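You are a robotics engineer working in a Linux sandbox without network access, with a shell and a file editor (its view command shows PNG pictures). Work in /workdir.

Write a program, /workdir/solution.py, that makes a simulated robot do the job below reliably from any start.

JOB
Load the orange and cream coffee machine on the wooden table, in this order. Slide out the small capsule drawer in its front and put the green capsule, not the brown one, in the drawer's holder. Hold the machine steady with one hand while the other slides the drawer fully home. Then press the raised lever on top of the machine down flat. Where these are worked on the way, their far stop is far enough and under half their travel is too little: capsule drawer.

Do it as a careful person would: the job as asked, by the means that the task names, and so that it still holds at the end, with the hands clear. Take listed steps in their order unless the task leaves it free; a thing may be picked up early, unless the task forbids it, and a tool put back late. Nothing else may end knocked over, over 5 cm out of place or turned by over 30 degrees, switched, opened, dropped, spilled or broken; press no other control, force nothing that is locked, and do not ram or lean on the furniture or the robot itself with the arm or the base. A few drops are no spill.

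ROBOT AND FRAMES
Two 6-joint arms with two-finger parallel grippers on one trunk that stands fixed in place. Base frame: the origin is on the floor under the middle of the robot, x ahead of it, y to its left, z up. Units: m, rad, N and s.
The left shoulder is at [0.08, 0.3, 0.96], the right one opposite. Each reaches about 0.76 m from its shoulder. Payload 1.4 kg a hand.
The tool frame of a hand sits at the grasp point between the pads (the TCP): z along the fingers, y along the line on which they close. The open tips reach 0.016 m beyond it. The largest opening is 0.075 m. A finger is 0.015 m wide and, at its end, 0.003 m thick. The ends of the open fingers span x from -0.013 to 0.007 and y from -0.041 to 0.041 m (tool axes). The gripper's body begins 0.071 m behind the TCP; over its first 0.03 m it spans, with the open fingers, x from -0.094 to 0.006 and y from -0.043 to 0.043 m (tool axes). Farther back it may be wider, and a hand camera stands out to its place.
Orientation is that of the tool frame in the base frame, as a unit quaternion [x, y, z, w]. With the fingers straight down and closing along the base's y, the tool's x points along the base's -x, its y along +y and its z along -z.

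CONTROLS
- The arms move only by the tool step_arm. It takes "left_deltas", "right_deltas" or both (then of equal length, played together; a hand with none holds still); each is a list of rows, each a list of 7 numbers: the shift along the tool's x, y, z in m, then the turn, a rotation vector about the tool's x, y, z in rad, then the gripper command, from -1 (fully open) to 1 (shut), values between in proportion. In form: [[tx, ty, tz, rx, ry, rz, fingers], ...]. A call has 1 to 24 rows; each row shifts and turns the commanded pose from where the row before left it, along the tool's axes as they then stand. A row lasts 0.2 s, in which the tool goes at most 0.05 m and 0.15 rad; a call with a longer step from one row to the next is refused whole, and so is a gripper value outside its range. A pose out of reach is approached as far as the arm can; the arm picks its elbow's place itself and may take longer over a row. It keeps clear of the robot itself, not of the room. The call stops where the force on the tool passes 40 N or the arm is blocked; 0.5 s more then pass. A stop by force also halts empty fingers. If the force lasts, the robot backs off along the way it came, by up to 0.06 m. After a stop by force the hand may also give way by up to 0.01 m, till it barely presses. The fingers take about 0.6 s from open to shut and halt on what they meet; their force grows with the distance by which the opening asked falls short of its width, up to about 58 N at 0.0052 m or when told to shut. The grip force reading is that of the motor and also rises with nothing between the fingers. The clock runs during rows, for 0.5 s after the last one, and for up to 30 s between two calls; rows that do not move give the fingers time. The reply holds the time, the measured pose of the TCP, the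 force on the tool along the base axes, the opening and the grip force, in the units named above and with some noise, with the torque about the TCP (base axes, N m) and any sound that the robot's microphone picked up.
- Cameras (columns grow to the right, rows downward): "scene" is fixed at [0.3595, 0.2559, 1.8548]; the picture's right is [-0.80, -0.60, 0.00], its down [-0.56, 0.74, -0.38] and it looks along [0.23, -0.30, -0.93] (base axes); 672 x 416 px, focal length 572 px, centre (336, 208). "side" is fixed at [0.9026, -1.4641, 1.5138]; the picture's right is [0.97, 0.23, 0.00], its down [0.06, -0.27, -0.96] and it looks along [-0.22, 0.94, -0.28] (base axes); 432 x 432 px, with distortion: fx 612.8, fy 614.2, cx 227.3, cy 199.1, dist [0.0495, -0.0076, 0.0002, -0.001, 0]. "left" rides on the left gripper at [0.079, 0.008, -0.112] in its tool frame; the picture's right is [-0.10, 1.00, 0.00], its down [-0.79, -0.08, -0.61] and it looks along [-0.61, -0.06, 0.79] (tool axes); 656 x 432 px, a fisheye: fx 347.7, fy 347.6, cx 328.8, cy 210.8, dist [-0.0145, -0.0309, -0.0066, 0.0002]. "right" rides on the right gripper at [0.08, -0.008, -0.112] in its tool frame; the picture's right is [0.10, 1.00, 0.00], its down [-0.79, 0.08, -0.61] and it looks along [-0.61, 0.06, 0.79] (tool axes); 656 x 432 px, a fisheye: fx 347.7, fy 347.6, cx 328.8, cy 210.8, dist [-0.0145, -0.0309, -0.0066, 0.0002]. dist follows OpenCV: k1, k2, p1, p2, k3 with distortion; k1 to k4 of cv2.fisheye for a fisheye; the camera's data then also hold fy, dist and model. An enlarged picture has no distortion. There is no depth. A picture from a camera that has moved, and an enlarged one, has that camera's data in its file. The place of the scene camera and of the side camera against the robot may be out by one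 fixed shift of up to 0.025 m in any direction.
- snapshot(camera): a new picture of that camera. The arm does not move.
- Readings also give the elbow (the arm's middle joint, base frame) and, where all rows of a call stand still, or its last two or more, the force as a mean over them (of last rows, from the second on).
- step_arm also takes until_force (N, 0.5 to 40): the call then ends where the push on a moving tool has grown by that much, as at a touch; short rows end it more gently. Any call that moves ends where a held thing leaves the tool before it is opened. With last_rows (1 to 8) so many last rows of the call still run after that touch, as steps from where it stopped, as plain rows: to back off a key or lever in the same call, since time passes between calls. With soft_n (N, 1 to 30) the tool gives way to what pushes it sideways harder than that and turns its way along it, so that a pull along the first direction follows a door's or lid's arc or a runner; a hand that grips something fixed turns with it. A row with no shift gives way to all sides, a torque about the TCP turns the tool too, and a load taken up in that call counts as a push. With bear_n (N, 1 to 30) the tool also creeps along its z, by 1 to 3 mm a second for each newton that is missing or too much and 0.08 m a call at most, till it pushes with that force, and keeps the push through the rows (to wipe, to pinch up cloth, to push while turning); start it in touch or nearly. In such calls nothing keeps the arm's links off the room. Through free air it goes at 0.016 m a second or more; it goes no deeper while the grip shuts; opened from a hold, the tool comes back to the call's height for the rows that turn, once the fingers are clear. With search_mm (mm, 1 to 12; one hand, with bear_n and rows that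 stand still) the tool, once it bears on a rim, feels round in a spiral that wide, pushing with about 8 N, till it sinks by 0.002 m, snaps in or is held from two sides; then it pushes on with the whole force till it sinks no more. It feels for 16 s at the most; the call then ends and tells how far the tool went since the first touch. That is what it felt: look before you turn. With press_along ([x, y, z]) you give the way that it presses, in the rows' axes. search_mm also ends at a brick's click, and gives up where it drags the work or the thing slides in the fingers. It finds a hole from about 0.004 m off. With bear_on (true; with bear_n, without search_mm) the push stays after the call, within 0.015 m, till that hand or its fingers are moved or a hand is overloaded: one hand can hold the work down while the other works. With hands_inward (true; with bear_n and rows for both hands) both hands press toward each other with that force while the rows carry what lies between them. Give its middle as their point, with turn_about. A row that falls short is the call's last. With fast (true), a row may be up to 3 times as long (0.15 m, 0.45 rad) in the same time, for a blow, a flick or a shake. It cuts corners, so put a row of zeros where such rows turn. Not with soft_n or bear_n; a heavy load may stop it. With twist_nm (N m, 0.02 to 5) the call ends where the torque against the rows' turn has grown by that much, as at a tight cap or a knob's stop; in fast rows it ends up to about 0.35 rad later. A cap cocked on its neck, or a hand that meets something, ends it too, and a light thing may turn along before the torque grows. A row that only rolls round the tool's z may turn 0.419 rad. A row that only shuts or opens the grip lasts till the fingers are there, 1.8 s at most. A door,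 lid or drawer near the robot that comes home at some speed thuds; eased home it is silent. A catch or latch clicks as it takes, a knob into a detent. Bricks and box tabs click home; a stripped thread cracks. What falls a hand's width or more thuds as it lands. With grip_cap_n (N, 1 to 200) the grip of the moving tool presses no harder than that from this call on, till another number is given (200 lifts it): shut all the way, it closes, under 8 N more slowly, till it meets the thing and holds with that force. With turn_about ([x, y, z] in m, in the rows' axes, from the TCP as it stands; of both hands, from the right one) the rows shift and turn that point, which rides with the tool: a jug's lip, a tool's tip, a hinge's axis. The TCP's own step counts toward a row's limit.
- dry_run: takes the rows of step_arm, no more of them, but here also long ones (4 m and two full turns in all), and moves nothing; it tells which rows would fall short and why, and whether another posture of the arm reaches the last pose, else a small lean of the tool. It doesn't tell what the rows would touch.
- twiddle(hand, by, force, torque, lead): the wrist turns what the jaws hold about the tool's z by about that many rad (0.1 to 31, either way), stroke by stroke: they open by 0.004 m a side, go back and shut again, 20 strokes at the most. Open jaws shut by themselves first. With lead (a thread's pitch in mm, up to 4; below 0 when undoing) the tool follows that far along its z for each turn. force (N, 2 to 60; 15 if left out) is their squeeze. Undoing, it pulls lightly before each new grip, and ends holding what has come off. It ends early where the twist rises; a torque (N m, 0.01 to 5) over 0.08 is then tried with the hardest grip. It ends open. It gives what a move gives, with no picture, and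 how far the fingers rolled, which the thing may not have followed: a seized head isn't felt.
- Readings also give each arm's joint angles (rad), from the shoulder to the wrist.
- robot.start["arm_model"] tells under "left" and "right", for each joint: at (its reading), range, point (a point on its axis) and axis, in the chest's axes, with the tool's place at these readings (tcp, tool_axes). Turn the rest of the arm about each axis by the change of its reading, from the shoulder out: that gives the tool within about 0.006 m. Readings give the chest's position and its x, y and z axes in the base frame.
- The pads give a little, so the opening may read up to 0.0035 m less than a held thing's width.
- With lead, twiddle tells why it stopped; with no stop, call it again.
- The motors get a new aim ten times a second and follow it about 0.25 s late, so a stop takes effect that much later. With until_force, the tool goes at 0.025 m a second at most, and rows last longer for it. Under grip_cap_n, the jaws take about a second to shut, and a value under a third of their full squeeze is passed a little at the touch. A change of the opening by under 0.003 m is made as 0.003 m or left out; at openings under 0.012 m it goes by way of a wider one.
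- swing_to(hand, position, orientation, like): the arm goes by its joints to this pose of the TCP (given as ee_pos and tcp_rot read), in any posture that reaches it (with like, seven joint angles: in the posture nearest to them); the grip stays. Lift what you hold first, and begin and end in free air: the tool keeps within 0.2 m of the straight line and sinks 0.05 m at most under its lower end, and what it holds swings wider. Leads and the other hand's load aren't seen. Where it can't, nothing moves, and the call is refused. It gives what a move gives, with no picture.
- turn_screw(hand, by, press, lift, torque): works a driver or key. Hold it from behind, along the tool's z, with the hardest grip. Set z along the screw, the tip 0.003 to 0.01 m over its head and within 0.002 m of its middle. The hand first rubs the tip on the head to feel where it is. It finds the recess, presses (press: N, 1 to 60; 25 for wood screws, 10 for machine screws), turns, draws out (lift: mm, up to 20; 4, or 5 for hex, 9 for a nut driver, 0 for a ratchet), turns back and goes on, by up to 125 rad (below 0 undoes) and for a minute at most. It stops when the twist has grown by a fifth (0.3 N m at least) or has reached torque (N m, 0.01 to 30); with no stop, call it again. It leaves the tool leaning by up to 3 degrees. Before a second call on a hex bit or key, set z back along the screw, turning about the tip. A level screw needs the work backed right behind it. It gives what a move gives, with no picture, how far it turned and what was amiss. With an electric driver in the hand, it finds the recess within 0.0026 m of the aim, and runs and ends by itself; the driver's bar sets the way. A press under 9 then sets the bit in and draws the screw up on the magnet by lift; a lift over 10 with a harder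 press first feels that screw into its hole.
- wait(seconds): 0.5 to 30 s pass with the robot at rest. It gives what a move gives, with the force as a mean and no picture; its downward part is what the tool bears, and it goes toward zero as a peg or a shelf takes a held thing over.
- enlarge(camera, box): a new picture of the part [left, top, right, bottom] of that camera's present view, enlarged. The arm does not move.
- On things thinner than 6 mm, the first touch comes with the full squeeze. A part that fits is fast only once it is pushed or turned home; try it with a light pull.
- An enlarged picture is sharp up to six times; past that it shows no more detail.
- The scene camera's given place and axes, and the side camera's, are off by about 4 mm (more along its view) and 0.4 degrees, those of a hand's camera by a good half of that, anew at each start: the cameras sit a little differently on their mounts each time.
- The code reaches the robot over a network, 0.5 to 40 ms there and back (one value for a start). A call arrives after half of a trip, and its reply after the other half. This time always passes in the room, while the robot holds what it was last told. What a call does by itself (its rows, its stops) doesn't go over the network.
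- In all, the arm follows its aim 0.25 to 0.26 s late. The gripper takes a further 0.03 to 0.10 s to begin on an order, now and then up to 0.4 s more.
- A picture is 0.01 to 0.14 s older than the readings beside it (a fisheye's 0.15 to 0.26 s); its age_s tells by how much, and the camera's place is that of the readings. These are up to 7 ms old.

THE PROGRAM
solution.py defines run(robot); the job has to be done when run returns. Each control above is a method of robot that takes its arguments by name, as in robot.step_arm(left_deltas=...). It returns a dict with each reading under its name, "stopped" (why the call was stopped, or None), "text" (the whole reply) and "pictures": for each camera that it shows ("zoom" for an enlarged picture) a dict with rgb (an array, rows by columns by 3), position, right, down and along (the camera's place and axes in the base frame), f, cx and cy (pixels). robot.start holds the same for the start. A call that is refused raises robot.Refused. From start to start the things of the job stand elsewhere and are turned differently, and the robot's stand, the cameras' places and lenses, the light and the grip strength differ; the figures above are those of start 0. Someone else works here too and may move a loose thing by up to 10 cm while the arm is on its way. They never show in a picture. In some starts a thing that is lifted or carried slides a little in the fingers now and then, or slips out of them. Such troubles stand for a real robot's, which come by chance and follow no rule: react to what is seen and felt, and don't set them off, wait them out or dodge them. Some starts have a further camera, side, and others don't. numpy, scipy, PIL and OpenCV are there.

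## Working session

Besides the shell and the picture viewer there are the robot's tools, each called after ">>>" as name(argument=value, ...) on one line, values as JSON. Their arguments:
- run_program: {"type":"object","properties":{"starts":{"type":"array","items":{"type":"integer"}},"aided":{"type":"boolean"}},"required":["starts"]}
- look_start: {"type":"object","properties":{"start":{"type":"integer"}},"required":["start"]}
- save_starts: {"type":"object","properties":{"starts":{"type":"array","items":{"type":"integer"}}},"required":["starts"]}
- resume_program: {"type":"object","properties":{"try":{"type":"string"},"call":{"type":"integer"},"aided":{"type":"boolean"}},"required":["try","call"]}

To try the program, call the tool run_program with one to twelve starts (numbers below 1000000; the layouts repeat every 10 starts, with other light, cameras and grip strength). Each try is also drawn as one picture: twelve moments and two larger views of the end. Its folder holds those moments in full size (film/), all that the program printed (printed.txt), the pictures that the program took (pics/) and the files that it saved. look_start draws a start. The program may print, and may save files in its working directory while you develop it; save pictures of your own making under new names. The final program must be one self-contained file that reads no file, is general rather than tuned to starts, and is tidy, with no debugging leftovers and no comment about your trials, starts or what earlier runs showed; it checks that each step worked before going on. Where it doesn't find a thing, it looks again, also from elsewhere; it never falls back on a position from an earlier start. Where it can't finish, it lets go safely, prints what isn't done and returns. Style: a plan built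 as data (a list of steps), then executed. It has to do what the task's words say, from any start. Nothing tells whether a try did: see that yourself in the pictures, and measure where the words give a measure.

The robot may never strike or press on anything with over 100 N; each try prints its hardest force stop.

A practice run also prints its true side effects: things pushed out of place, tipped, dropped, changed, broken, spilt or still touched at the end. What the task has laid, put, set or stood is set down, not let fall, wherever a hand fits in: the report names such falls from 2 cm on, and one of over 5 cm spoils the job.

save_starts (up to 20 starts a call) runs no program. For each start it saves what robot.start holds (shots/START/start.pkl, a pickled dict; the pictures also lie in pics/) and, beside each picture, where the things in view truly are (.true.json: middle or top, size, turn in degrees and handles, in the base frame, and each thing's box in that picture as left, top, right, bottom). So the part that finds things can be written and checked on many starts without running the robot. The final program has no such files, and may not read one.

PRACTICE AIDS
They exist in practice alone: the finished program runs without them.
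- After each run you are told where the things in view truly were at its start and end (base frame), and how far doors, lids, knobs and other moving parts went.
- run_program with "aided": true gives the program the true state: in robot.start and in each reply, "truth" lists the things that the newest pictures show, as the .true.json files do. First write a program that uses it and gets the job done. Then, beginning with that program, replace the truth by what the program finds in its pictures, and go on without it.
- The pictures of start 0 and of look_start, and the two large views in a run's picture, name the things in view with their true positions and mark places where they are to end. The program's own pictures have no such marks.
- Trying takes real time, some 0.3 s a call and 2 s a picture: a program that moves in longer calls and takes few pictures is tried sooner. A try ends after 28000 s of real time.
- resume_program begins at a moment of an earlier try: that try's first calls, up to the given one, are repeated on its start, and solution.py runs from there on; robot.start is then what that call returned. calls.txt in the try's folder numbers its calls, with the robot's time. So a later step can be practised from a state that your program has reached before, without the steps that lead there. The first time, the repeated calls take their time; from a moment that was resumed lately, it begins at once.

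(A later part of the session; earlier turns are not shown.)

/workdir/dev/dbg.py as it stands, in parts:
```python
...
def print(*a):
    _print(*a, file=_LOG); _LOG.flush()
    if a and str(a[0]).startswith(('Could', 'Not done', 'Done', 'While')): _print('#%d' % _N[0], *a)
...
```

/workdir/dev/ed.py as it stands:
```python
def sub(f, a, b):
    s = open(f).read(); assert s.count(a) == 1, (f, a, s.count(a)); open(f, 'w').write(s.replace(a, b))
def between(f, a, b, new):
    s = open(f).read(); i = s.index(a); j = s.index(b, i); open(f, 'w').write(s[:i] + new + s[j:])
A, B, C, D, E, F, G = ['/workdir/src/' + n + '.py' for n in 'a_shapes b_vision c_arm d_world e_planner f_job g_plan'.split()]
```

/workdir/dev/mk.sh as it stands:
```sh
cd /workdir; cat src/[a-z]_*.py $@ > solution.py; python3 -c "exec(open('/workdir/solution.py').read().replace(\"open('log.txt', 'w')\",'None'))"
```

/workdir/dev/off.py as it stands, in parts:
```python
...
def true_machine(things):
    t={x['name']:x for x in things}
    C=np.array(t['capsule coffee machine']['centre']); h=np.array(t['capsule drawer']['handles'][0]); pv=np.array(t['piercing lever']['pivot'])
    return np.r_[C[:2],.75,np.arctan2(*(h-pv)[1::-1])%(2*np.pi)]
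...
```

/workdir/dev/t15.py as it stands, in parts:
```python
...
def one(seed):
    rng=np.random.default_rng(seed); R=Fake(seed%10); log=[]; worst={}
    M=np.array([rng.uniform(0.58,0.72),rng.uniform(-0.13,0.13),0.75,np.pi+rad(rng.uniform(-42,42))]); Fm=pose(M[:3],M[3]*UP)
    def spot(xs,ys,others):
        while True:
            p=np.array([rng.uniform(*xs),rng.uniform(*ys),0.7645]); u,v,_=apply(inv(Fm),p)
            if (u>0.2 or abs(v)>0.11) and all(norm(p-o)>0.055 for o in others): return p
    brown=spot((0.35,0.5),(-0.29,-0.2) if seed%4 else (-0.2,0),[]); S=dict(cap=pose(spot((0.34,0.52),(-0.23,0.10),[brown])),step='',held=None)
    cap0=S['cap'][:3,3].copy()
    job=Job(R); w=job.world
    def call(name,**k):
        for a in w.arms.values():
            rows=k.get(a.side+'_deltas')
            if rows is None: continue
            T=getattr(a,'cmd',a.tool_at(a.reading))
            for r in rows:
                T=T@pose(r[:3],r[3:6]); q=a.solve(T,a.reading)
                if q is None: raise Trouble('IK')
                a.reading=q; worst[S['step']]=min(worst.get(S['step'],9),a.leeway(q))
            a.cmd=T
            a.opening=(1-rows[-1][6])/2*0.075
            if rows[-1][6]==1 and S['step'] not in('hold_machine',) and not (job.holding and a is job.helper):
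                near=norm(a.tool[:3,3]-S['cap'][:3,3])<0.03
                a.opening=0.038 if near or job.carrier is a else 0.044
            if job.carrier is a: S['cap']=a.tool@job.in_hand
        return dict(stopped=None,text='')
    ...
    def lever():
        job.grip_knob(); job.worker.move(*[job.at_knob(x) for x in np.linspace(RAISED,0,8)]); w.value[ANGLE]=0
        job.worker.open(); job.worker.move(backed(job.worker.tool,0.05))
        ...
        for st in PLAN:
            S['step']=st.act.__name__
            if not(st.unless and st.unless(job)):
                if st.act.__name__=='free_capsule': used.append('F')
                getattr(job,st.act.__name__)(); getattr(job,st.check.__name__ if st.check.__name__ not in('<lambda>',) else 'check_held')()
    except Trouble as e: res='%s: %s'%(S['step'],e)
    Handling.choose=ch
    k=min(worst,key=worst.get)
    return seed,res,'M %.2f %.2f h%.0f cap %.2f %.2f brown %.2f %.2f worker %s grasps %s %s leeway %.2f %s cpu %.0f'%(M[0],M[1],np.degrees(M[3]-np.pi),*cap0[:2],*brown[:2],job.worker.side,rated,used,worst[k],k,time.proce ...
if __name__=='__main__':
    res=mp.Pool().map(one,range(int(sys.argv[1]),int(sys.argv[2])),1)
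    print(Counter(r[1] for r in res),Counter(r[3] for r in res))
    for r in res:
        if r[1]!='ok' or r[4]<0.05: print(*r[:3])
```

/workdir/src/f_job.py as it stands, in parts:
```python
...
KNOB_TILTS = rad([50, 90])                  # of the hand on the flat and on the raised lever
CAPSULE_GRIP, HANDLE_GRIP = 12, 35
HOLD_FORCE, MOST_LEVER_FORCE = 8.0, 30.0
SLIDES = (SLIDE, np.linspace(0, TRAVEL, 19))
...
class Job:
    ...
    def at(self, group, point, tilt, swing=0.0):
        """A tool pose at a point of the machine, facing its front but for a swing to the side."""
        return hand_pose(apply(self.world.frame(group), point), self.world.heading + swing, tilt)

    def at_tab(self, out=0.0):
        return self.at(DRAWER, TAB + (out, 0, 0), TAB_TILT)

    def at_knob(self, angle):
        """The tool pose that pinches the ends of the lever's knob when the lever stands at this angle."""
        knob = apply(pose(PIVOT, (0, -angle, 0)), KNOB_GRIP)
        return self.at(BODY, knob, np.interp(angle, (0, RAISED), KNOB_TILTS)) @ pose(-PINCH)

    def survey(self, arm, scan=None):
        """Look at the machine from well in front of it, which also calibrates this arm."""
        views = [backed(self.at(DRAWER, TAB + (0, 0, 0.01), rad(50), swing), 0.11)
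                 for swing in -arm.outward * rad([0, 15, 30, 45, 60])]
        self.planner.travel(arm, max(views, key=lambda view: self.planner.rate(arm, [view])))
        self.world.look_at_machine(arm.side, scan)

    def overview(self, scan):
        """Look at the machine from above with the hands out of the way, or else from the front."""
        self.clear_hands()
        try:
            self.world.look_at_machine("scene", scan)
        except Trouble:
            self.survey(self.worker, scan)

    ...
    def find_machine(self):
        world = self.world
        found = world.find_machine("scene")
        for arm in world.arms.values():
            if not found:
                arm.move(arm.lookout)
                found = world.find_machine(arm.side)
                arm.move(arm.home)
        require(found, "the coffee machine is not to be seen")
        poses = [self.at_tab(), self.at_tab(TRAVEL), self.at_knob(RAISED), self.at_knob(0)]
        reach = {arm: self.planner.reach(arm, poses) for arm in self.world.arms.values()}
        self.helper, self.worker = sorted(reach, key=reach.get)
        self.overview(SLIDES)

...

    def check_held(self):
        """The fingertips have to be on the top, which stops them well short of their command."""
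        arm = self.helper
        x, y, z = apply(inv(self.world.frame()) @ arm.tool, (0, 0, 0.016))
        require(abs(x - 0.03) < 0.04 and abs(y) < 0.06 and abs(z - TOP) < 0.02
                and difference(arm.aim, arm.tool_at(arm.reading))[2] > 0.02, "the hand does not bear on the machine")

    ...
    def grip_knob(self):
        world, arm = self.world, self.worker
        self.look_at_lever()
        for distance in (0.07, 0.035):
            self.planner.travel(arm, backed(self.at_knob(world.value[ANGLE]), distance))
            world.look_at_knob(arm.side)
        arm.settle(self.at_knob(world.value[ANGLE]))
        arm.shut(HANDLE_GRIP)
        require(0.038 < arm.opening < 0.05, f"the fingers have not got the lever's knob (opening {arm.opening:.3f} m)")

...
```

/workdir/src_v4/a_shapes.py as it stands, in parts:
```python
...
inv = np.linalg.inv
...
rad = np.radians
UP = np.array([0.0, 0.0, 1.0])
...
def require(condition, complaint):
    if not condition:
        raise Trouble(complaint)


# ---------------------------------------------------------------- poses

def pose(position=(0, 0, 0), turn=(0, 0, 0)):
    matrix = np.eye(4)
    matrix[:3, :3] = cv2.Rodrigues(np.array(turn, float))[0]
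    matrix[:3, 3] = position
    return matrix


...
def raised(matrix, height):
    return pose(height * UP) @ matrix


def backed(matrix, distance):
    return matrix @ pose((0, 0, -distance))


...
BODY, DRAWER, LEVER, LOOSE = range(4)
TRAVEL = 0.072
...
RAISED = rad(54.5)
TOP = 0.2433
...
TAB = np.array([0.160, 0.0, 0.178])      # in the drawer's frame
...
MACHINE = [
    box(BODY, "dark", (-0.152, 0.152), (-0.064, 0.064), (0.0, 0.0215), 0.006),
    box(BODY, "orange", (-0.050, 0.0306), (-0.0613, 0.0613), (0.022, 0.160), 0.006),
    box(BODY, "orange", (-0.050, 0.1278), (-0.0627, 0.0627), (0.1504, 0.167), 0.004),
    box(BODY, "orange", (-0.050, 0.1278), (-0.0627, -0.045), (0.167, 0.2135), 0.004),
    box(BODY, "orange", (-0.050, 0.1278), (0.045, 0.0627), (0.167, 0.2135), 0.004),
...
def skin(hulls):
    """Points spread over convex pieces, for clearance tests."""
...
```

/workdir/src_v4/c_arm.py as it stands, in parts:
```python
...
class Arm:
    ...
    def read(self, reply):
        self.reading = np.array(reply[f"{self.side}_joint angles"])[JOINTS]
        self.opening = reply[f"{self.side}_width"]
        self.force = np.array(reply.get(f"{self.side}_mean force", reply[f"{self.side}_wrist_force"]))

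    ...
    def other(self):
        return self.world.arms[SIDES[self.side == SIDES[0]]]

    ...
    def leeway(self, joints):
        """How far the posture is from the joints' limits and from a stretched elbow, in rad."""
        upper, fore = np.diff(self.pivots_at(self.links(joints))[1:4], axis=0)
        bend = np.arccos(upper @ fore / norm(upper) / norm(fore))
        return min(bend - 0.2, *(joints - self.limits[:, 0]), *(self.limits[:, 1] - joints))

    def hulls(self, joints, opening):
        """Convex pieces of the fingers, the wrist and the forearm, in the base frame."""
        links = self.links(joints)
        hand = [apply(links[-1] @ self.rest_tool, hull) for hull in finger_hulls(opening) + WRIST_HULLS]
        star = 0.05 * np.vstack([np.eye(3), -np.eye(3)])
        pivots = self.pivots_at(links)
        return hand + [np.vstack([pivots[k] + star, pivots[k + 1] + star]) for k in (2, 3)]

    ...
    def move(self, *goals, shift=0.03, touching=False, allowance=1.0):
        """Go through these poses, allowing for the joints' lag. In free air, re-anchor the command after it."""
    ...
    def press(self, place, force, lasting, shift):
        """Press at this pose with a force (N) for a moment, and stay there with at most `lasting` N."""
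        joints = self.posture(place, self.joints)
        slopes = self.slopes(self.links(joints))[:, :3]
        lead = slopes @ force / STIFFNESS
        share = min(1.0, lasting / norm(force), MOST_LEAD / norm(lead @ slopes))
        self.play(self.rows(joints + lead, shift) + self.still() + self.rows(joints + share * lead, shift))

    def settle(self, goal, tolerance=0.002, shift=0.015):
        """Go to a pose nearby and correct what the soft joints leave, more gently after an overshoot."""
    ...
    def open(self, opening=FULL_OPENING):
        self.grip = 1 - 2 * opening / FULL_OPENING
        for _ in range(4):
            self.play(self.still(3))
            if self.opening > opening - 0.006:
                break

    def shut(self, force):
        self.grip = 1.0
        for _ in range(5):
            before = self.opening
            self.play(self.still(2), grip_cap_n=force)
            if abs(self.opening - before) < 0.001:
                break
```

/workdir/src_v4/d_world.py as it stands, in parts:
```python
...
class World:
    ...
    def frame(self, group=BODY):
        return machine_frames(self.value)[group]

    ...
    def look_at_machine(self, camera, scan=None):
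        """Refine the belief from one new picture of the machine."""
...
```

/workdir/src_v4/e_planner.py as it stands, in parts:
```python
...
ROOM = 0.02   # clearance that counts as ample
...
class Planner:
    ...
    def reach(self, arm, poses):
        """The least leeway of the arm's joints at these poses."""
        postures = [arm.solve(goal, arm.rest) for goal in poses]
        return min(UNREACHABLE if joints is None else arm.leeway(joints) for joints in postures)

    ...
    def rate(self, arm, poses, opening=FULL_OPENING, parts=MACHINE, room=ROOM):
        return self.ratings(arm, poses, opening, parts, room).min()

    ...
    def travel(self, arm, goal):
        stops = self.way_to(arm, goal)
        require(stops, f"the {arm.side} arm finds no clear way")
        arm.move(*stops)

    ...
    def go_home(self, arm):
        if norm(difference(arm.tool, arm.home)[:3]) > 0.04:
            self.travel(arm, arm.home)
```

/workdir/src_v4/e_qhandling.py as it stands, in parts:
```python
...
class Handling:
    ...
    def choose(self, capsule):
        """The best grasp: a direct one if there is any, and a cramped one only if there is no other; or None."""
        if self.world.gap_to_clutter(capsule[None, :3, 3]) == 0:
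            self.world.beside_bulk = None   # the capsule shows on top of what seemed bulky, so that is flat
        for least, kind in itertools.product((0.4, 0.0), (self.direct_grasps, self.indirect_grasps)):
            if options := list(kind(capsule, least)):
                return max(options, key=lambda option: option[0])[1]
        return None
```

```bash
cd /workdir && cat > /tmp/e4.py <<'EOF'
exec(open('/workdir/dev/ed.py').read())
sub(F,'''CAPSULE_GRIP, HANDLE_GRIP = 12, 35
''','''HOLD_TILTS, HOLD_SWINGS = rad([45, 55, 65, 72, 78]), rad([40, 55, 70, 85])
CAPSULE_GRIP, HANDLE_GRIP = 12, 35
''')
between(F,'        poses = [self.at_tab(), self.at_tab(TRAVEL), self.at_knob(RAISED)','    def check_held','''        self.share_work(lambda arm: min(self.planner.reach(arm, [self.at_tab(), self.at_tab(TRAVEL)]),
                                        10 * self.best_hold(arm.other)[0]))
        self.overview(SLIDES)

    def share_work(self, fitness):
        self.helper, self.worker = sorted(self.world.arms.values(), key=fitness)

    def check_reach(self):
        require(self.planner.reach(self.worker, [self.at_tab()]) > 0, "the drawer is out of reach")

    def best_hold(self, arm):
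        """(rating, tool pose in the machine's frame) of the best way to bear on the top, beside the lever."""
        parts = [part for part in MACHINE if part.group != BODY or part.high[2] > TOP]
        options = []
        for x, tilt, swing in itertools.product((0.02, 0.04), HOLD_TILTS, HOLD_SWINGS):
            tool = backed(self.at(BODY, (x, -0.038 * arm.outward, TOP + 0.004), tilt, -arm.outward * swing), 0.016)
            rating = self.planner.rate(arm, [tool, raised(tool, 0.03)], 0.0, parts, 2 * ROOM)
            options.append((rating - 0.1 * tilt, rating, inv(self.world.frame()) @ tool))
        return max(options, key=lambda option: option[0])[1:]

    def hold_machine(self):
        """Press the helper's shut fingertips on the machine's top."""
        arm, world = self.helper, self.world
        self.planner.go_home(self.worker)
        self.survey(arm)
        arm.shut(HANDLE_GRIP)
        _, hold = self.best_hold(arm)
        for distance in (0.07, 0.01):
            self.planner.travel(arm, backed(raised(world.frame() @ hold, 0.025), distance))
            world.look_at_machine(arm.side)
        tool = world.frame() @ hold
        arm.settle(raised(tool, 0.008), tolerance=0.003)
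        self.holding = True
        arm.move(raised(tool, -0.005), shift=0.006, touching=True)
        arm.press(tool, -HOLD_FORCE * UP, HOLD_FORCE, shift=0.012)

''')
sub(F,'''        world, arm = self.world, self.worker
        self.grip_knob()
''','''        self.share_work(lambda arm: self.planner.reach(arm, [self.at_knob(RAISED), self.at_knob(0)]))
        world, arm = self.world, self.worker
        self.grip_knob()
''')
s=open('/workdir/dev/t15.py').read()
s=s.replace("        job.grip_knob();","        S['w']=job.worker.side; job.share_work(lambda arm: job.planner.reach(arm, [job.at_knob(RAISED), job.at_knob(0)])); job.grip_knob();")
s=s.replace("            a.cmd=T\n","            a.cmd=T\n            if job.holding: S['gap']=min(S.get('gap',1),cKDTree(skin(a.other.hulls(a.other.joints,a.other.opening))).query(skin(a.hulls(a.joints,a.opening)))[0].min())\n")
s=s.replace("job.worker.side,rated","S.get('w','')+'/'+job.worker.side+' gap %.3f'%S.get('gap',1),rated").replace("len(rated),worst[k]\n","len(rated),worst[k],S.get('gap',1)\n").replace("r[4]<0.05:","r[4]<0.05 or r[5]<0.04 or r[0]<10:")
s=s.replace("; Fm=pose(M[:3],M[3]*UP)","\n    if seed<10: M=true_machine(R.things)\n    Fm=pose(M[:3],M[3]*UP)")
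s=s.replace("range(int(sys.argv[1]),int(sys.argv[2]))","eval(sys.argv[1])")
open('/workdir/dev/t15.py','w').write(s)
EOF
python3 /tmp/e4.py; export OMP_NUM_THREADS=1 OPENBLAS_NUM_THREADS=1; timeout 570 python3 dev/t15.py "list(range(10))+[31,46,56,72,76,79,82,98,105,106,118,120,122,141,144,147,158,163,176,183,190,191]" | sed 's/np.float64//g'
```

```text
Counter({'ok': 25, 'hold_machine: the left arm finds no clear way': 4, 'hold_machine: the right arm finds no clear way': 3}) Counter({1: 23, 0: 7, 2: 2})
0 ok M 0.69 0.02 h-13 cap 0.47 -0.05 brown 0.35 -0.04 worker left/left gap 0.077 grasps [(1.0)] [] leeway 0.26 hold_machine cpu 4
1 ok M 0.67 0.02 h20 cap 0.42 0.04 brown 0.49 -0.26 worker right/right gap 0.072 grasps [(1.0)] [] leeway 0.55 hold_machine cpu 4
2 ok M 0.60 0.03 h0 cap 0.47 -0.17 brown 0.36 -0.24 worker left/left gap 0.072 grasps [(1.0)] [] leeway -0.03 hold_machine cpu 5
3 ok M 0.70 -0.02 h-5 cap 0.42 -0.07 brown 0.44 -0.28 worker left/left gap 0.069 grasps [(1.0)] [] leeway 0.37 set_capsule cpu 4
4 ok M 0.61 -0.04 h38 cap 0.41 0.03 brown 0.36 -0.08 worker right/right gap 0.072 grasps [(1.0)] [] leeway 0.46 hold_machine cpu 4
5 ok M 0.65 0.12 h7 cap 0.41 -0.10 brown 0.39 -0.29 worker left/left gap 0.047 grasps [(1.0)] [] leeway 0.37 hold_machine cpu 5
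6 ok M 0.64 0.03 h18 cap 0.40 -0.01 brown 0.41 -0.20 worker right/right gap 0.069 grasps [(0.9), (0.9)] [] leeway 0.29 hold_machine cpu 6
7 ok M 0.61 0.00 h-19 cap 0.50 -0.23 brown 0.38 -0.26 worker left/left gap 0.069 grasps [(1.0)] [] leeway 0.24 set_capsule cpu 5
8 ok M 0.65 -0.09 h-35 cap 0.41 -0.19 brown 0.41 -0.11 worker left/left gap 0.069 grasps [(1.0)] [] leeway 0.35 hold_machine cpu 4
9 ok M 0.63 -0.02 h-15 cap 0.35 -0.23 brown 0.47 -0.23 worker left/left gap 0.069 grasps [(1.0)] [] leeway 0.29 hold_machine cpu 5
56 hold_machine: the left arm finds no clear way M 0.68 -0.13 h40 cap 0.38 -0.03 brown 0.46 -0.09 worker /right gap 1.000 grasps [] [] leeway 0.57 find_machine cpu 15
79 hold_machine: the left arm finds no clear way M 0.71 -0.11 h36 cap 0.36 -0.07 brown 0.36 -0.28 worker /right gap 1.000 grasps [] [] leeway 0.57 find_machine cpu 15
98 hold_machine: the right arm finds no clear way M 0.71 0.09 h-36 cap 0.40 -0.14 brown 0.39 -0.28 worker /left gap 1.000 grasps [] [] leeway 0.57 find_machine cpu 15
105 hold_machine: the right arm finds no clear way M 0.67 0.13 h-34 cap 0.38 0.06 brown 0.43 -0.25 worker /left gap 1.000 grasps [] [] leeway 0.57 find_machine cpu 15
106 ok M 0.72 -0.12 h-32 cap 0.36 -0.12 brown 0.42 -0.20 worker left/left gap 0.072 grasps [(1.0)] [] leeway -0.11 press_lever cpu 4
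122 ok M 0.70 -0.08 h-10 cap 0.43 0.02 brown 0.38 -0.22 worker right/right gap 0.034 grasps [(1.0)] [] leeway 0.28 set_capsule cpu 5
141 hold_machine: the right arm finds no clear way M 0.68 0.13 h-42 cap 0.45 -0.10 brown 0.38 -0.24 worker /left gap 1.000 grasps [] [] leeway 0.57 find_machine cpu 15
158 ok M 0.72 0.07 h8 cap 0.52 -0.12 brown 0.44 -0.22 worker left/left gap 0.011 grasps [(1.0)] [] leeway 0.37 hold_machine cpu 13
176 hold_machine: the left arm finds no clear way M 0.71 -0.09 h36 cap 0.40 0.04 brown 0.48 -0.04 worker /right gap 1.000 grasps [] [] leeway 0.57 find_machine cpu 14
190 hold_machine: the left arm finds no clear way M 0.65 -0.11 h41 cap 0.50 -0.03 brown 0.45 -0.24 worker /right gap 1.000 grasps [] [] leeway 0.56 find_machine cpu 13
```

```bash
cd /workdir && cat > /tmp/e5.py <<'EOF'
exec(open('/workdir/dev/ed.py').read())
between(F,'        views = [backed(self.at(DRAWER, TAB + (0, 0, 0.01)','        self.world.look_at_machine(arm.side, scan)','''        views = {swing: backed(self.at(DRAWER, TAB + (0, 0, 0.01), rad(50), -arm.outward * swing), 0.11)
                 for swing in rad(np.arange(0, 91, 15))}
        swing = max(views, key=lambda swing: self.planner.rate(arm, [views[swing]]) - 0.1 * swing ** 2)
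        self.planner.travel(arm, views[swing])
''')
s=open('/workdir/dev/t15.py').read()
s=s.replace("a.reading=q; ","a.reading=q\n                if a.leeway(q)<0.05 and len(sys.argv)>2: print(seed,a.side,S['step'],q.round(2),T[:3,3].round(2),[f.name for f in __import__('traceback').extract_stack()[-7:-1]])\n                ")
open('/workdir/dev/t15.py','w').write(s)
EOF
python3 /tmp/e5.py; export OMP_NUM_THREADS=1 OPENBLAS_NUM_THREADS=1; timeout 570 python3 dev/t15.py "[2,56,79,98,105,141,176,190]" v| sed 's/np.float64//g' | cut -c1-200
```

```text
2 right hold_machine [ 0.17  0.92  0.41  1.31  0.5  -1.02] [ 0.56 -0.09  1.06] ['mapstar', 'one', 'hold_machine', 'travel', 'move', 'play']
2 right hold_machine [ 0.17  0.92  0.41  1.31  0.5  -1.02] [ 0.56 -0.09  1.06] ['mapstar', 'one', 'hold_machine', 'travel', 'move', 'play']
2 right hold_machine [ 0.17  0.92  0.42  1.3   0.5  -1.02] [ 0.56 -0.09  1.06] ['mapstar', 'one', 'hold_machine', 'travel', 'move', 'play']
2 right hold_machine [ 0.17  0.92  0.42  1.3   0.5  -1.02] [ 0.56 -0.09  1.06] ['mapstar', 'one', 'hold_machine', 'travel', 'move', 'play']
Counter({'ok': 5, 'hold_machine: the left arm finds no clear way': 2, 'hold_machine: the right arm finds no clear way': 1}) Counter({1: 5, 0: 3})
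2 ok M 0.60 0.03 h0 cap 0.47 -0.17 brown 0.36 -0.24 worker left/left gap 0.072 grasps [(1.0)] [] leeway -0.03 hold_machine cpu 5
56 hold_machine: the left arm finds no clear way M 0.68 -0.13 h40 cap 0.38 -0.03 brown 0.46 -0.09 worker /right gap 1.000 grasps [] [] leeway 0.57 find_machine cpu 14
79 hold_machine: the left arm finds no clear way M 0.71 -0.11 h36 cap 0.36 -0.07 brown 0.36 -0.28 worker /right gap 1.000 grasps [] [] leeway 0.57 find_machine cpu 14
141 hold_machine: the right arm finds no clear way M 0.68 0.13 h-42 cap 0.45 -0.10 brown 0.38 -0.24 worker /left gap 1.000 grasps [] [] leeway 0.57 find_machine cpu 14
```

```bash
cd /workdir && cat > /tmp/e6.py <<'EOF'
exec(open('/workdir/dev/ed.py').read())
between(F,'        views = {swing: backed(self.at(DRAWER, TAB + (0, 0, 0.01)','        self.world.look_at_machine(arm.side, scan)','''        views = []
        for tilt, swing in itertools.product(rad([50, 65]), rad(np.arange(0, 91, 15))):
            view = backed(self.at(DRAWER, TAB + (0, 0, 0.01), tilt, -arm.outward * swing), 0.11)
            views.append((self.planner.rate(arm, [view]) - 0.1 * swing ** 2 - 2 * tilt, view))
        self.planner.travel(arm, best(views)[1])
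''')
sub(F,'''            rating = self.planner.rate(arm, [tool, raised(tool, 0.03)], 0.0, parts, 2 * ROOM)
            options.append((rating - 0.1 * tilt, rating, inv(self.world.frame()) @ tool))
        return max(options, key=lambda option: option[0])[1:]
''','''            way = [tool, raised(tool, 0.025), backed(raised(tool, 0.025), 0.07)]
            rating = self.planner.rate(arm, way, 0.0, parts, 2 * ROOM)
            options.append((rating - 0.1 * tilt, rating, inv(self.world.frame()) @ tool))
        return best(options)[1:]
''')
sub(A,'''

# ---------------------------------------------------------------- poses
''','''

def best(options):
    """Of tuples that begin with a merit, the first with the highest."""
    return max(options, key=lambda option: option[0])


# ---------------------------------------------------------------- poses
''')
H='/workdir/src/e_qhandling.py'
sub(H,'return max(options, key=lambda option: option[0])\n','return best(options)\n')
sub(H,'return max(options, key=lambda option: option[0])[1]','return best(options)[1]')
EOF
python3 /tmp/e6.py; grep -n "\bbest\b" src/*.py | grep -v '"""' | cut -c1-150
```

```text
src/a_shapes.py:34:def best(options):
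src/b_vision.py:140:    best = (slope * np.exp(-0.5 * (steps / reach) ** 2))[:, 1:-1].argmax(1) + 1
src/b_vision.py:141:    before, peak, after = [slope[np.arange(len(best)), best + k] for k in (-1, 0, 1)]
src/b_vision.py:142:    way = steps[best] + np.clip(0.5 * (before - after) / np.minimum(before - 2 * peak + after, -1e-6), -1, 1)
src/d_world.py:166:        best = max(fits, key=lambda result: result.matches)
src/d_world.py:167:        return self.accept(best, 45)
src/d_world.py:179:        best = self.fit_machine(view, self.value, self.spread, 40, scan)
src/d_world.py:181:            if best.share < 0.6:
src/d_world.py:184:                best = max(best, other, key=lambda result: result.matches)
src/d_world.py:185:        require(self.accept(best, 45), f"the {camera} camera does not show the machine as expected")
src/e_planner.py:53:        best, best_stops = -0.8, None
src/e_planner.py:60:            if margin > best:
src/e_planner.py:61:                best, best_stops = margin, stops[1:]
src/e_planner.py:62:            if best > -0.25:
src/e_qhandling.py:114:        return best(options)
src/e_qhandling.py:169:                return best(options)[1]
src/f_job.py:46:        self.planner.travel(arm, best(views)[1])
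src/f_job.py:87:        return best(options)[1:]
```

```bash
cd /workdir && sed -i 's/def best(options)/def first_choice(options)/; s/\bbest(options)/first_choice(options)/; s/\bbest(views)/first_choice(views)/' src/*.py && export OMP_NUM_THREADS=1 OPENBLAS_NUM_THREADS=1; timeout 570 python3 dev/t15.py "list(range(10))+[56,79,98,105,141,176,190,158,122,106]+list(range(300,370))" | sed 's/np.float64//g' | cut -c1-200
```

```text
Counter({'ok': 90}) Counter({1: 85, 2: 4, 3: 1})
0 ok M 0.69 0.02 h-13 cap 0.47 -0.05 brown 0.35 -0.04 worker left/left gap 0.074 grasps [(1.0)] [] leeway 0.25 hold_machine cpu 5
1 ok M 0.67 0.02 h20 cap 0.42 0.04 brown 0.49 -0.26 worker right/right gap 0.072 grasps [(1.0)] [] leeway 0.55 hold_machine cpu 5
2 ok M 0.60 0.03 h0 cap 0.47 -0.17 brown 0.36 -0.24 worker left/left gap 0.074 grasps [(1.0)] [] leeway 0.35 hold_machine cpu 5
3 ok M 0.70 -0.02 h-5 cap 0.42 -0.07 brown 0.44 -0.28 worker left/left gap 0.069 grasps [(1.0)] [] leeway 0.37 set_capsule cpu 5
4 ok M 0.61 -0.04 h38 cap 0.41 0.03 brown 0.36 -0.08 worker right/right gap 0.072 grasps [(1.0)] [] leeway 0.46 hold_machine cpu 5
5 ok M 0.65 0.12 h7 cap 0.41 -0.10 brown 0.39 -0.29 worker left/left gap 0.047 grasps [(1.0)] [] leeway 0.37 hold_machine cpu 5
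6 ok M 0.64 0.03 h18 cap 0.40 -0.01 brown 0.41 -0.20 worker right/right gap 0.072 grasps [(0.9), (0.9)] [] leeway 0.29 hold_machine cpu 6
7 ok M 0.61 0.00 h-19 cap 0.50 -0.23 brown 0.38 -0.26 worker left/left gap 0.072 grasps [(1.0)] [] leeway 0.24 set_capsule cpu 5
8 ok M 0.65 -0.09 h-35 cap 0.41 -0.19 brown 0.41 -0.11 worker left/left gap 0.072 grasps [(1.0)] [] leeway 0.35 hold_machine cpu 5
9 ok M 0.63 -0.02 h-15 cap 0.35 -0.23 brown 0.47 -0.23 worker left/left gap 0.072 grasps [(1.0)] [] leeway 0.38 hold_machine cpu 5
158 ok M 0.72 0.07 h8 cap 0.52 -0.12 brown 0.44 -0.22 worker left/left gap 0.034 grasps [(1.0)] [] leeway 0.23 hold_machine cpu 5
122 ok M 0.70 -0.08 h-10 cap 0.43 0.02 brown 0.38 -0.22 worker right/right gap 0.034 grasps [(1.0)] [] leeway 0.28 set_capsule cpu 5
106 ok M 0.72 -0.12 h-32 cap 0.36 -0.12 brown 0.42 -0.20 worker left/left gap 0.072 grasps [(1.0)] [] leeway -0.11 press_lever cpu 5
330 ok M 0.72 0.11 h27 cap 0.34 -0.09 brown 0.39 -0.21 worker right/right gap 0.072 grasps [(1.0)] [] leeway 0.02 press_lever cpu 5
333 ok M 0.71 0.09 h5 cap 0.45 0.03 brown 0.47 -0.20 worker left/left gap 0.034 grasps [(1.0)] [] leeway 0.40 hold_machine cpu 5
363 ok M 0.71 0.11 h1 cap 0.39 0.07 brown 0.37 -0.21 worker left/left gap 0.034 grasps [(1.0)] [] leeway 0.35 hold_machine cpu 5
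```

```bash
cd /workdir && sh dev/mk.sh dev/dbg.py
```

```text
(no output)
```

>>> run_program(starts=[310,322,333,345,368], aided=true)

```text
start 310: the program ran to its end; ended at 236 s after 149 calls; force stops 0; side effects: none; picture: runs/028_start310/film.png
truly, at the start (base frame, m): capsule drawer middle [0.576, 0.042, 0.924], slid to 0.0 (shut 0.0, open 0.072); coffee capsule middle [0.506, -0.181, 0.764], turned -28.0 degrees; capsule holder top [0.599, 0.037, 0.924], turned -103.0 degrees; capsule coffee machine middle [0.687, 0.017, 0.871], turned -103.0 degrees; piercing lever middle [0.66, 0.023, 1.079], turned to 54.3 degrees (shut 0.0, open 55.0); crumb of crust middle [0.428, 0.244, 0.753], turned -46.0 degrees; crumb of crust middle [0.405, 0.228, 0.751], turned 22.0 degrees; crumb of crust middle [0.45, 0.224, 0.752], turned -113.0 degrees; crumb of crust middle [0.475, 0.24, 0.752], turned 180.0 degrees; coffee capsule middle [0.5, -0.24, 0.764], turned -180.0 degrees; napkin middle [0.477, 0.387, 0.751], its own corners [[0.62, 0.525, 0.751], [0.36, 0.532, 0.753], [0.345, 0.266, 0.751], [0.605, 0.259, 0.752]], 100% lying open; short coffee button middle [0.606, 0.075, 0.995], slid to -0.0 (shut 0.0, open 0.002); mandarin middle [0.708, 0.27, 0.779], turned 180.0 degrees; fruit bowl middle [0.75, 0.27, 0.779], turned -180.0 degrees; long coffee button middle [0.588, -0.001, 0.995], slid to -0.0 (shut 0.0, open 0.002); mandarin middle [0.763, 0.242, 0.778], turned 180.0 degrees
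truly, at the end (base frame, m): capsule drawer middle [0.575, 0.041, 0.924], slid to 0.0 (shut 0.0, open 0.072); coffee capsule middle [0.595, 0.038, 0.939], turned 20.0 degrees; capsule holder top [0.599, 0.036, 0.924], turned -103.0 degrees; capsule coffee machine middle [0.687, 0.016, 0.871], turned -103.0 degrees; piercing lever middle [0.621, 0.031, 1.003], turned to 0.4 degrees (shut 0.0, open 55.0); napkin middle [0.477, 0.387, 0.751], its own corners [[0.62, 0.525, 0.751], [0.36, 0.532, 0.753], [0.345, 0.266, 0.751], [0.605, 0.259, 0.752]], 100% lying open; crumb of crust middle [0.428, 0.244, 0.753], turned -46.0 degrees; crumb of crust middle [0.405, 0.228, 0.751], turned 22.0 degrees; coffee capsule middle [0.5, -0.24, 0.764], turned -180.0 degrees; short coffee button middle [0.605, 0.074, 0.995], slid to -0.0 (shut 0.0, open 0.002)
truly, parts that move: capsule drawer slides from 0 (shut) to 72 (open) mm: 0 at the start, 0 to 67.8 on the way, 0 at the end; piercing lever turns from 0 (shut) to 55 (open) degrees: 54.3 at the start, 0.4 to 54.4 on the way, 0.4 at the end; short coffee button slides from 0 (shut) to 2 (open) mm: -0 at the start, -0 to -0 on the way, -0 at the end; long coffee button slides from 0 (shut) to 2 (open) mm: -0 at the start, -0 to -0 on the way, -0 at the end
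#149 Done: the capsule is in, the drawer is home and the lever is flat.

start 322: the program ran to its end; ended at 314 s after 204 calls; force stops 0; side effects: none; picture: runs/028_start322/film.png
truly, at the start (base frame, m): capsule drawer middle [0.488, 0.03, 0.924], slid to 0.0001 (shut 0.0, open 0.072); coffee capsule middle [0.355, -0.065, 0.764], turned -158.0 degrees; capsule holder top [0.511, 0.03, 0.924], turned -90.0 degrees; capsule coffee machine middle [0.602, 0.03, 0.871], turned -90.0 degrees; piercing lever middle [0.575, 0.03, 1.079], turned to 54.4 degrees (shut 0.0, open 55.0); coffee capsule middle [0.35, -0.24, 0.764], turned -180.0 degrees; crumb of crust middle [0.325, 0.24, 0.752], turned 180.0 degrees; napkin middle [0.327, 0.387, 0.751], its own corners [[0.47, 0.525, 0.751], [0.21, 0.532, 0.753], [0.195, 0.266, 0.751], [0.455, 0.259, 0.752]], 100% lying open; crumb of crust middle [0.3, 0.224, 0.752], turned -113.0 degrees; crumb of crust middle [0.278, 0.244, 0.753], turned -46.0 degrees; mandarin middle [0.558, 0.27, 0.779], turned 180.0 degrees; crumb of crust middle [0.255, 0.228, 0.751], turned 22.0 degrees; fruit bowl middle [0.6, 0.27, 0.779], turned -180.0 degrees; mandarin middle [0.613, 0.242, 0.778], turned 180.0 degrees; mandarin middle [0.622, 0.299, 0.779], turned -179.0 degrees; short coffee button middle [0.51, 0.069, 0.995], slid to -0.0 (shut 0.0, open 0.002)
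truly, at the end (base frame, m): capsule drawer middle [0.5, 0.026, 0.924], slid to 0.0 (shut 0.0, open 0.072); coffee capsule middle [0.52, 0.025, 0.939], turned 150.0 degrees; capsule holder top [0.524, 0.027, 0.924], turned -90.0 degrees; capsule coffee machine middle [0.614, 0.027, 0.871], turned -90.0 degrees; piercing lever middle [0.547, 0.027, 1.002], turned to 0.1 degrees (shut 0.0, open 55.0); napkin middle [0.327, 0.387, 0.751], its own corners [[0.47, 0.525, 0.751], [0.21, 0.532, 0.753], [0.195, 0.266, 0.751], [0.455, 0.259, 0.752]], 100% lying open; coffee capsule middle [0.35, -0.24, 0.764], turned -180.0 degrees; crumb of crust middle [0.278, 0.244, 0.753], turned -46.0 degrees; crumb of crust middle [0.325, 0.24, 0.752], turned 180.0 degrees; crumb of crust middle [0.3, 0.224, 0.752], turned -113.0 degrees; crumb of crust middle [0.255, 0.228, 0.751], turned 22.0 degrees; mandarin middle [0.558, 0.27, 0.779], turned 180.0 degrees; baguette middle [0.6, 0.48, 0.776], turned 180.0 degrees; short coffee button middle [0.521, 0.065, 0.995], slid to -0.0 (shut 0.0, open 0.002); fruit bowl middle [0.6, 0.27, 0.779], turned -180.0 degrees; mandarin middle [0.622, 0.299, 0.779], turned -179.0 degrees
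truly, parts that move: capsule drawer slides from 0 (shut) to 72 (open) mm: 0.1 at the start, 0 to 70.6 on the way, 0 at the end; piercing lever turns from 0 (shut) to 55 (open) degrees: 54.4 at the start, 0 to 54.5 on the way, 0.1 at the end; short coffee button slides from 0 (shut) to 2 (open) mm: -0 at the start, -0 to -0 on the way, -0 at the end; long coffee button slides from 0 (shut) to 2 (open) mm: -0 at the start, -0 to -0 on the way, -0 at the end
#109 Could not slide the drawer home: the drawer does not go home.
#204 Done: the capsule is in, the drawer is home and the lever is flat.

start 333: the program ran to its end; ended at 252 s after 162 calls; force stops 0; side effects: none; picture: runs/028_start333/film.png
truly, at the start (base frame, m): capsule drawer middle [0.59, -0.011, 0.924], slid to 0.0001 (shut 0.0, open 0.072); coffee capsule middle [0.447, 0.048, 0.764], turned -90.0 degrees; capsule holder top [0.613, -0.013, 0.924], turned -95.0 degrees; capsule coffee machine middle [0.704, -0.021, 0.871], turned -95.0 degrees; piercing lever middle [0.676, -0.019, 1.079], turned to 54.3 degrees (shut 0.0, open 55.0); coffee capsule middle [0.396, -0.028, 0.764], turned 135.0 degrees; long coffee button middle [0.608, -0.052, 0.995], slid to -0.0 (shut 0.0, open 0.002); tea towel middle [0.572, -0.573, 1.037], its own corners [[0.661, -0.478, 0.911], [0.473, -0.657, 0.913], [0.491, -0.667, 0.918], [0.67, -0.483, 0.921]], 6% lying open; short coffee button middle [0.615, 0.026, 0.995], slid to -0.0 (shut 0.0, open 0.002); capsule coffee machine plug middle [0.807, -0.31, 0.771], turned 134.0 degrees
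truly, at the end (base frame, m): capsule drawer middle [0.59, -0.011, 0.924], slid to 0.0 (shut 0.0, open 0.072); coffee capsule middle [0.61, -0.011, 0.939], turned -30.0 degrees; capsule holder top [0.613, -0.013, 0.924], turned -95.0 degrees; capsule coffee machine middle [0.703, -0.021, 0.871], turned -95.0 degrees; piercing lever middle [0.636, -0.015, 1.003], turned to 0.7 degrees (shut 0.0, open 55.0); tea towel middle [0.572, -0.573, 1.037], its own corners [[0.661, -0.478, 0.911], [0.473, -0.657, 0.913], [0.491, -0.667, 0.918], [0.67, -0.483, 0.921]], 6% lying open; coffee capsule middle [0.396, -0.028, 0.764], turned 135.0 degrees
truly, parts that move: capsule drawer slides from 0 (shut) to 72 (open) mm: 0.1 at the start, 0 to 72 on the way, 0 at the end; piercing lever turns from 0 (shut) to 55 (open) degrees: 54.3 at the start, 0.7 to 54.4 on the way, 0.7 at the end; long coffee button slides from 0 (shut) to 2 (open) mm: -0 at the start, -0 to -0 on the way, -0 at the end; short coffee button slides from 0 (shut) to 2 (open) mm: -0 at the start, -0 to -0 on the way, -0 at the end; radio tuning knob turns from 0 (shut) to 270 (open) degrees: 0 at the start, 0 to 0 on the way, 0 at the end
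#162 Done: the capsule is in, the drawer is home and the lever is flat.

start 345: the program ran to its end; ended at 231 s after 153 calls; force stops 0; side effects: none; picture: runs/028_start345/film.png
truly, at the start (base frame, m): capsule drawer middle [0.537, 0.102, 0.924], slid to 0.0001 (shut 0.0, open 0.072); coffee capsule middle [0.385, -0.022, 0.764], turned -61.0 degrees; capsule holder top [0.56, 0.105, 0.924], turned -83.0 degrees; capsule coffee machine middle [0.65, 0.116, 0.871], turned -83.0 degrees; piercing lever middle [0.623, 0.113, 1.079], turned to 54.4 degrees (shut 0.0, open 55.0); crumb of crust middle [0.375, 0.34, 0.752], turned 180.0 degrees; crumb of crust middle [0.35, 0.324, 0.752], turned -113.0 degrees; crumb of crust middle [0.328, 0.344, 0.753], turned -46.0 degrees; crumb of crust middle [0.305, 0.328, 0.751], turned 22.0 degrees; coffee capsule middle [0.4, -0.14, 0.764], turned -180.0 degrees; napkin middle [0.377, 0.487, 0.751], its own corners [[0.52, 0.625, 0.751], [0.26, 0.632, 0.753], [0.245, 0.366, 0.751], [0.505, 0.359, 0.752]], 100% lying open; short coffee button middle [0.553, 0.143, 0.995], slid to -0.0 (shut 0.0, open 0.002); mandarin middle [0.608, 0.37, 0.779], turned 180.0 degrees; fruit bowl middle [0.65, 0.37, 0.779], turned -180.0 degrees; mandarin middle [0.663, 0.342, 0.778], turned 180.0 degrees; long coffee button middle [0.563, 0.066, 0.995], slid to -0.0 (shut 0.0, open 0.002)
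truly, at the end (base frame, m): capsule drawer middle [0.536, 0.103, 0.924], slid to 0.0 (shut 0.0, open 0.072); coffee capsule middle [0.555, 0.106, 0.939], turned -9.0 degrees; capsule holder top [0.56, 0.106, 0.924], turned -83.0 degrees; capsule coffee machine middle [0.65, 0.117, 0.871], turned -83.0 degrees; piercing lever middle [0.583, 0.109, 1.003], turned to 0.3 degrees (shut 0.0, open 55.0); crumb of crust middle [0.328, 0.344, 0.753], turned -46.0 degrees; crumb of crust middle [0.305, 0.328, 0.751], turned 22.0 degrees; crumb of crust middle [0.35, 0.324, 0.752], turned -113.0 degrees; crumb of crust middle [0.375, 0.34, 0.752], turned 180.0 degrees; napkin middle [0.377, 0.487, 0.751], its own corners [[0.52, 0.625, 0.751], [0.26, 0.632, 0.753], [0.245, 0.366, 0.751], [0.505, 0.359, 0.752]], 100% lying open; coffee capsule middle [0.4, -0.14, 0.764], turned -180.0 degrees; short coffee button middle [0.553, 0.145, 0.995], slid to -0.0 (shut 0.0, open 0.002); mandarin middle [0.608, 0.37, 0.779], turned 180.0 degrees; long coffee button middle [0.563, 0.067, 0.995], slid to -0.0 (shut 0.0, open 0.002); fruit bowl middle [0.65, 0.37, 0.779], turned -180.0 degrees; mandarin middle [0.663, 0.342, 0.778], turned 180.0 degrees
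truly, parts that move: capsule drawer slides from 0 (shut) to 72 (open) mm: 0.1 at the start, 0 to 67 on the way, 0 at the end; piercing lever turns from 0 (shut) to 55 (open) degrees: 54.4 at the start, 0.3 to 54.4 on the way, 0.3 at the end; short coffee button slides from 0 (shut) to 2 (open) mm: -0 at the start, -0 to -0 on the way, -0 at the end; long coffee button slides from 0 (shut) to 2 (open) mm: -0 at the start, -0 to -0 on the way, -0 at the end
#153 Done: the capsule is in, the drawer is home and the lever is flat.

start 368: the program ran to its end; ended at 232 s after 154 calls; force stops 0; side effects: none; picture: runs/028_start368/film.png
truly, at the start (base frame, m): capsule drawer middle [0.552, -0.026, 0.924], slid to 0.0001 (shut 0.0, open 0.072); coffee capsule middle [0.404, -0.208, 0.764], turned 95.0 degrees; capsule holder top [0.572, -0.039, 0.924], turned -124.0 degrees; capsule coffee machine middle [0.647, -0.09, 0.871], turned -124.0 degrees; piercing lever middle [0.624, -0.075, 1.079], turned to 54.3 degrees (shut 0.0, open 55.0); coffee capsule middle [0.4, -0.29, 0.764], turned -180.0 degrees; napkin middle [0.377, 0.337, 0.751], its own corners [[0.52, 0.475, 0.751], [0.26, 0.482, 0.753], [0.245, 0.216, 0.751], [0.505, 0.209, 0.752]], 100% lying open; crumb of crust middle [0.375, 0.19, 0.752], turned 180.0 degrees; crumb of crust middle [0.328, 0.194, 0.753], turned -46.0 degrees; crumb of crust middle [0.35, 0.174, 0.752], turned -113.0 degrees; crumb of crust middle [0.305, 0.178, 0.751], turned 22.0 degrees; mandarin middle [0.608, 0.22, 0.779], turned 180.0 degrees; fruit bowl middle [0.65, 0.22, 0.779], turned -180.0 degrees; long coffee button middle [0.548, -0.07, 0.995], slid to -0.0 (shut 0.0, open 0.002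); mandarin middle [0.672, 0.249, 0.779], turned -179.0 degrees; baguette middle [0.65, 0.43, 0.776], turned 180.0 degrees
truly, at the end (base frame, m): capsule drawer middle [0.553, -0.025, 0.924], slid to 0.0 (shut 0.0, open 0.072); coffee capsule middle [0.57, -0.035, 0.939], turned 101.0 degrees; capsule holder top [0.572, -0.039, 0.924], turned -124.0 degrees; capsule coffee machine middle [0.647, -0.09, 0.871], turned -124.0 degrees; piercing lever middle [0.591, -0.052, 1.002], turned to -0.0 degrees (shut 0.0, open 55.0); napkin middle [0.377, 0.337, 0.751], its own corners [[0.52, 0.475, 0.751], [0.26, 0.482, 0.753], [0.245, 0.216, 0.751], [0.505, 0.209, 0.752]], 100% lying open; coffee capsule middle [0.4, -0.29, 0.764], turned -180.0 degrees; crumb of crust middle [0.328, 0.194, 0.753], turned -46.0 degrees; crumb of crust middle [0.375, 0.19, 0.752], turned 180.0 degrees; crumb of crust middle [0.305, 0.178, 0.751], turned 22.0 degrees; crumb of crust middle [0.35, 0.174, 0.752], turned -113.0 degrees; long coffee button middle [0.548, -0.07, 0.995], slid to -0.0 (shut 0.0, open 0.002); mandarin middle [0.608, 0.22, 0.779], turned 180.0 degrees; baguette middle [0.65, 0.43, 0.776], turned 180.0 degrees; fruit bowl middle [0.65, 0.22, 0.779], turned -180.0 degrees; mandarin middle [0.672, 0.249, 0.779], turned -179.0 degrees
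truly, parts that move: capsule drawer slides from 0 (shut) to 72 (open) mm: 0.1 at the start, 0 to 72 on the way, 0 at the end; piercing lever turns from 0 (shut) to 55 (open) degrees: 54.3 at the start, -0 to 54.4 on the way, -0 at the end; long coffee button slides from 0 (shut) to 2 (open) mm: -0 at the start, -0 to -0 on the way, -0 at the end; short coffee button slides from 0 (shut) to 2 (open) mm: -0 at the start, -0 to -0 on the way, -0 at the end
#154 Done: the capsule is in, the drawer is home and the lever is flat.
```

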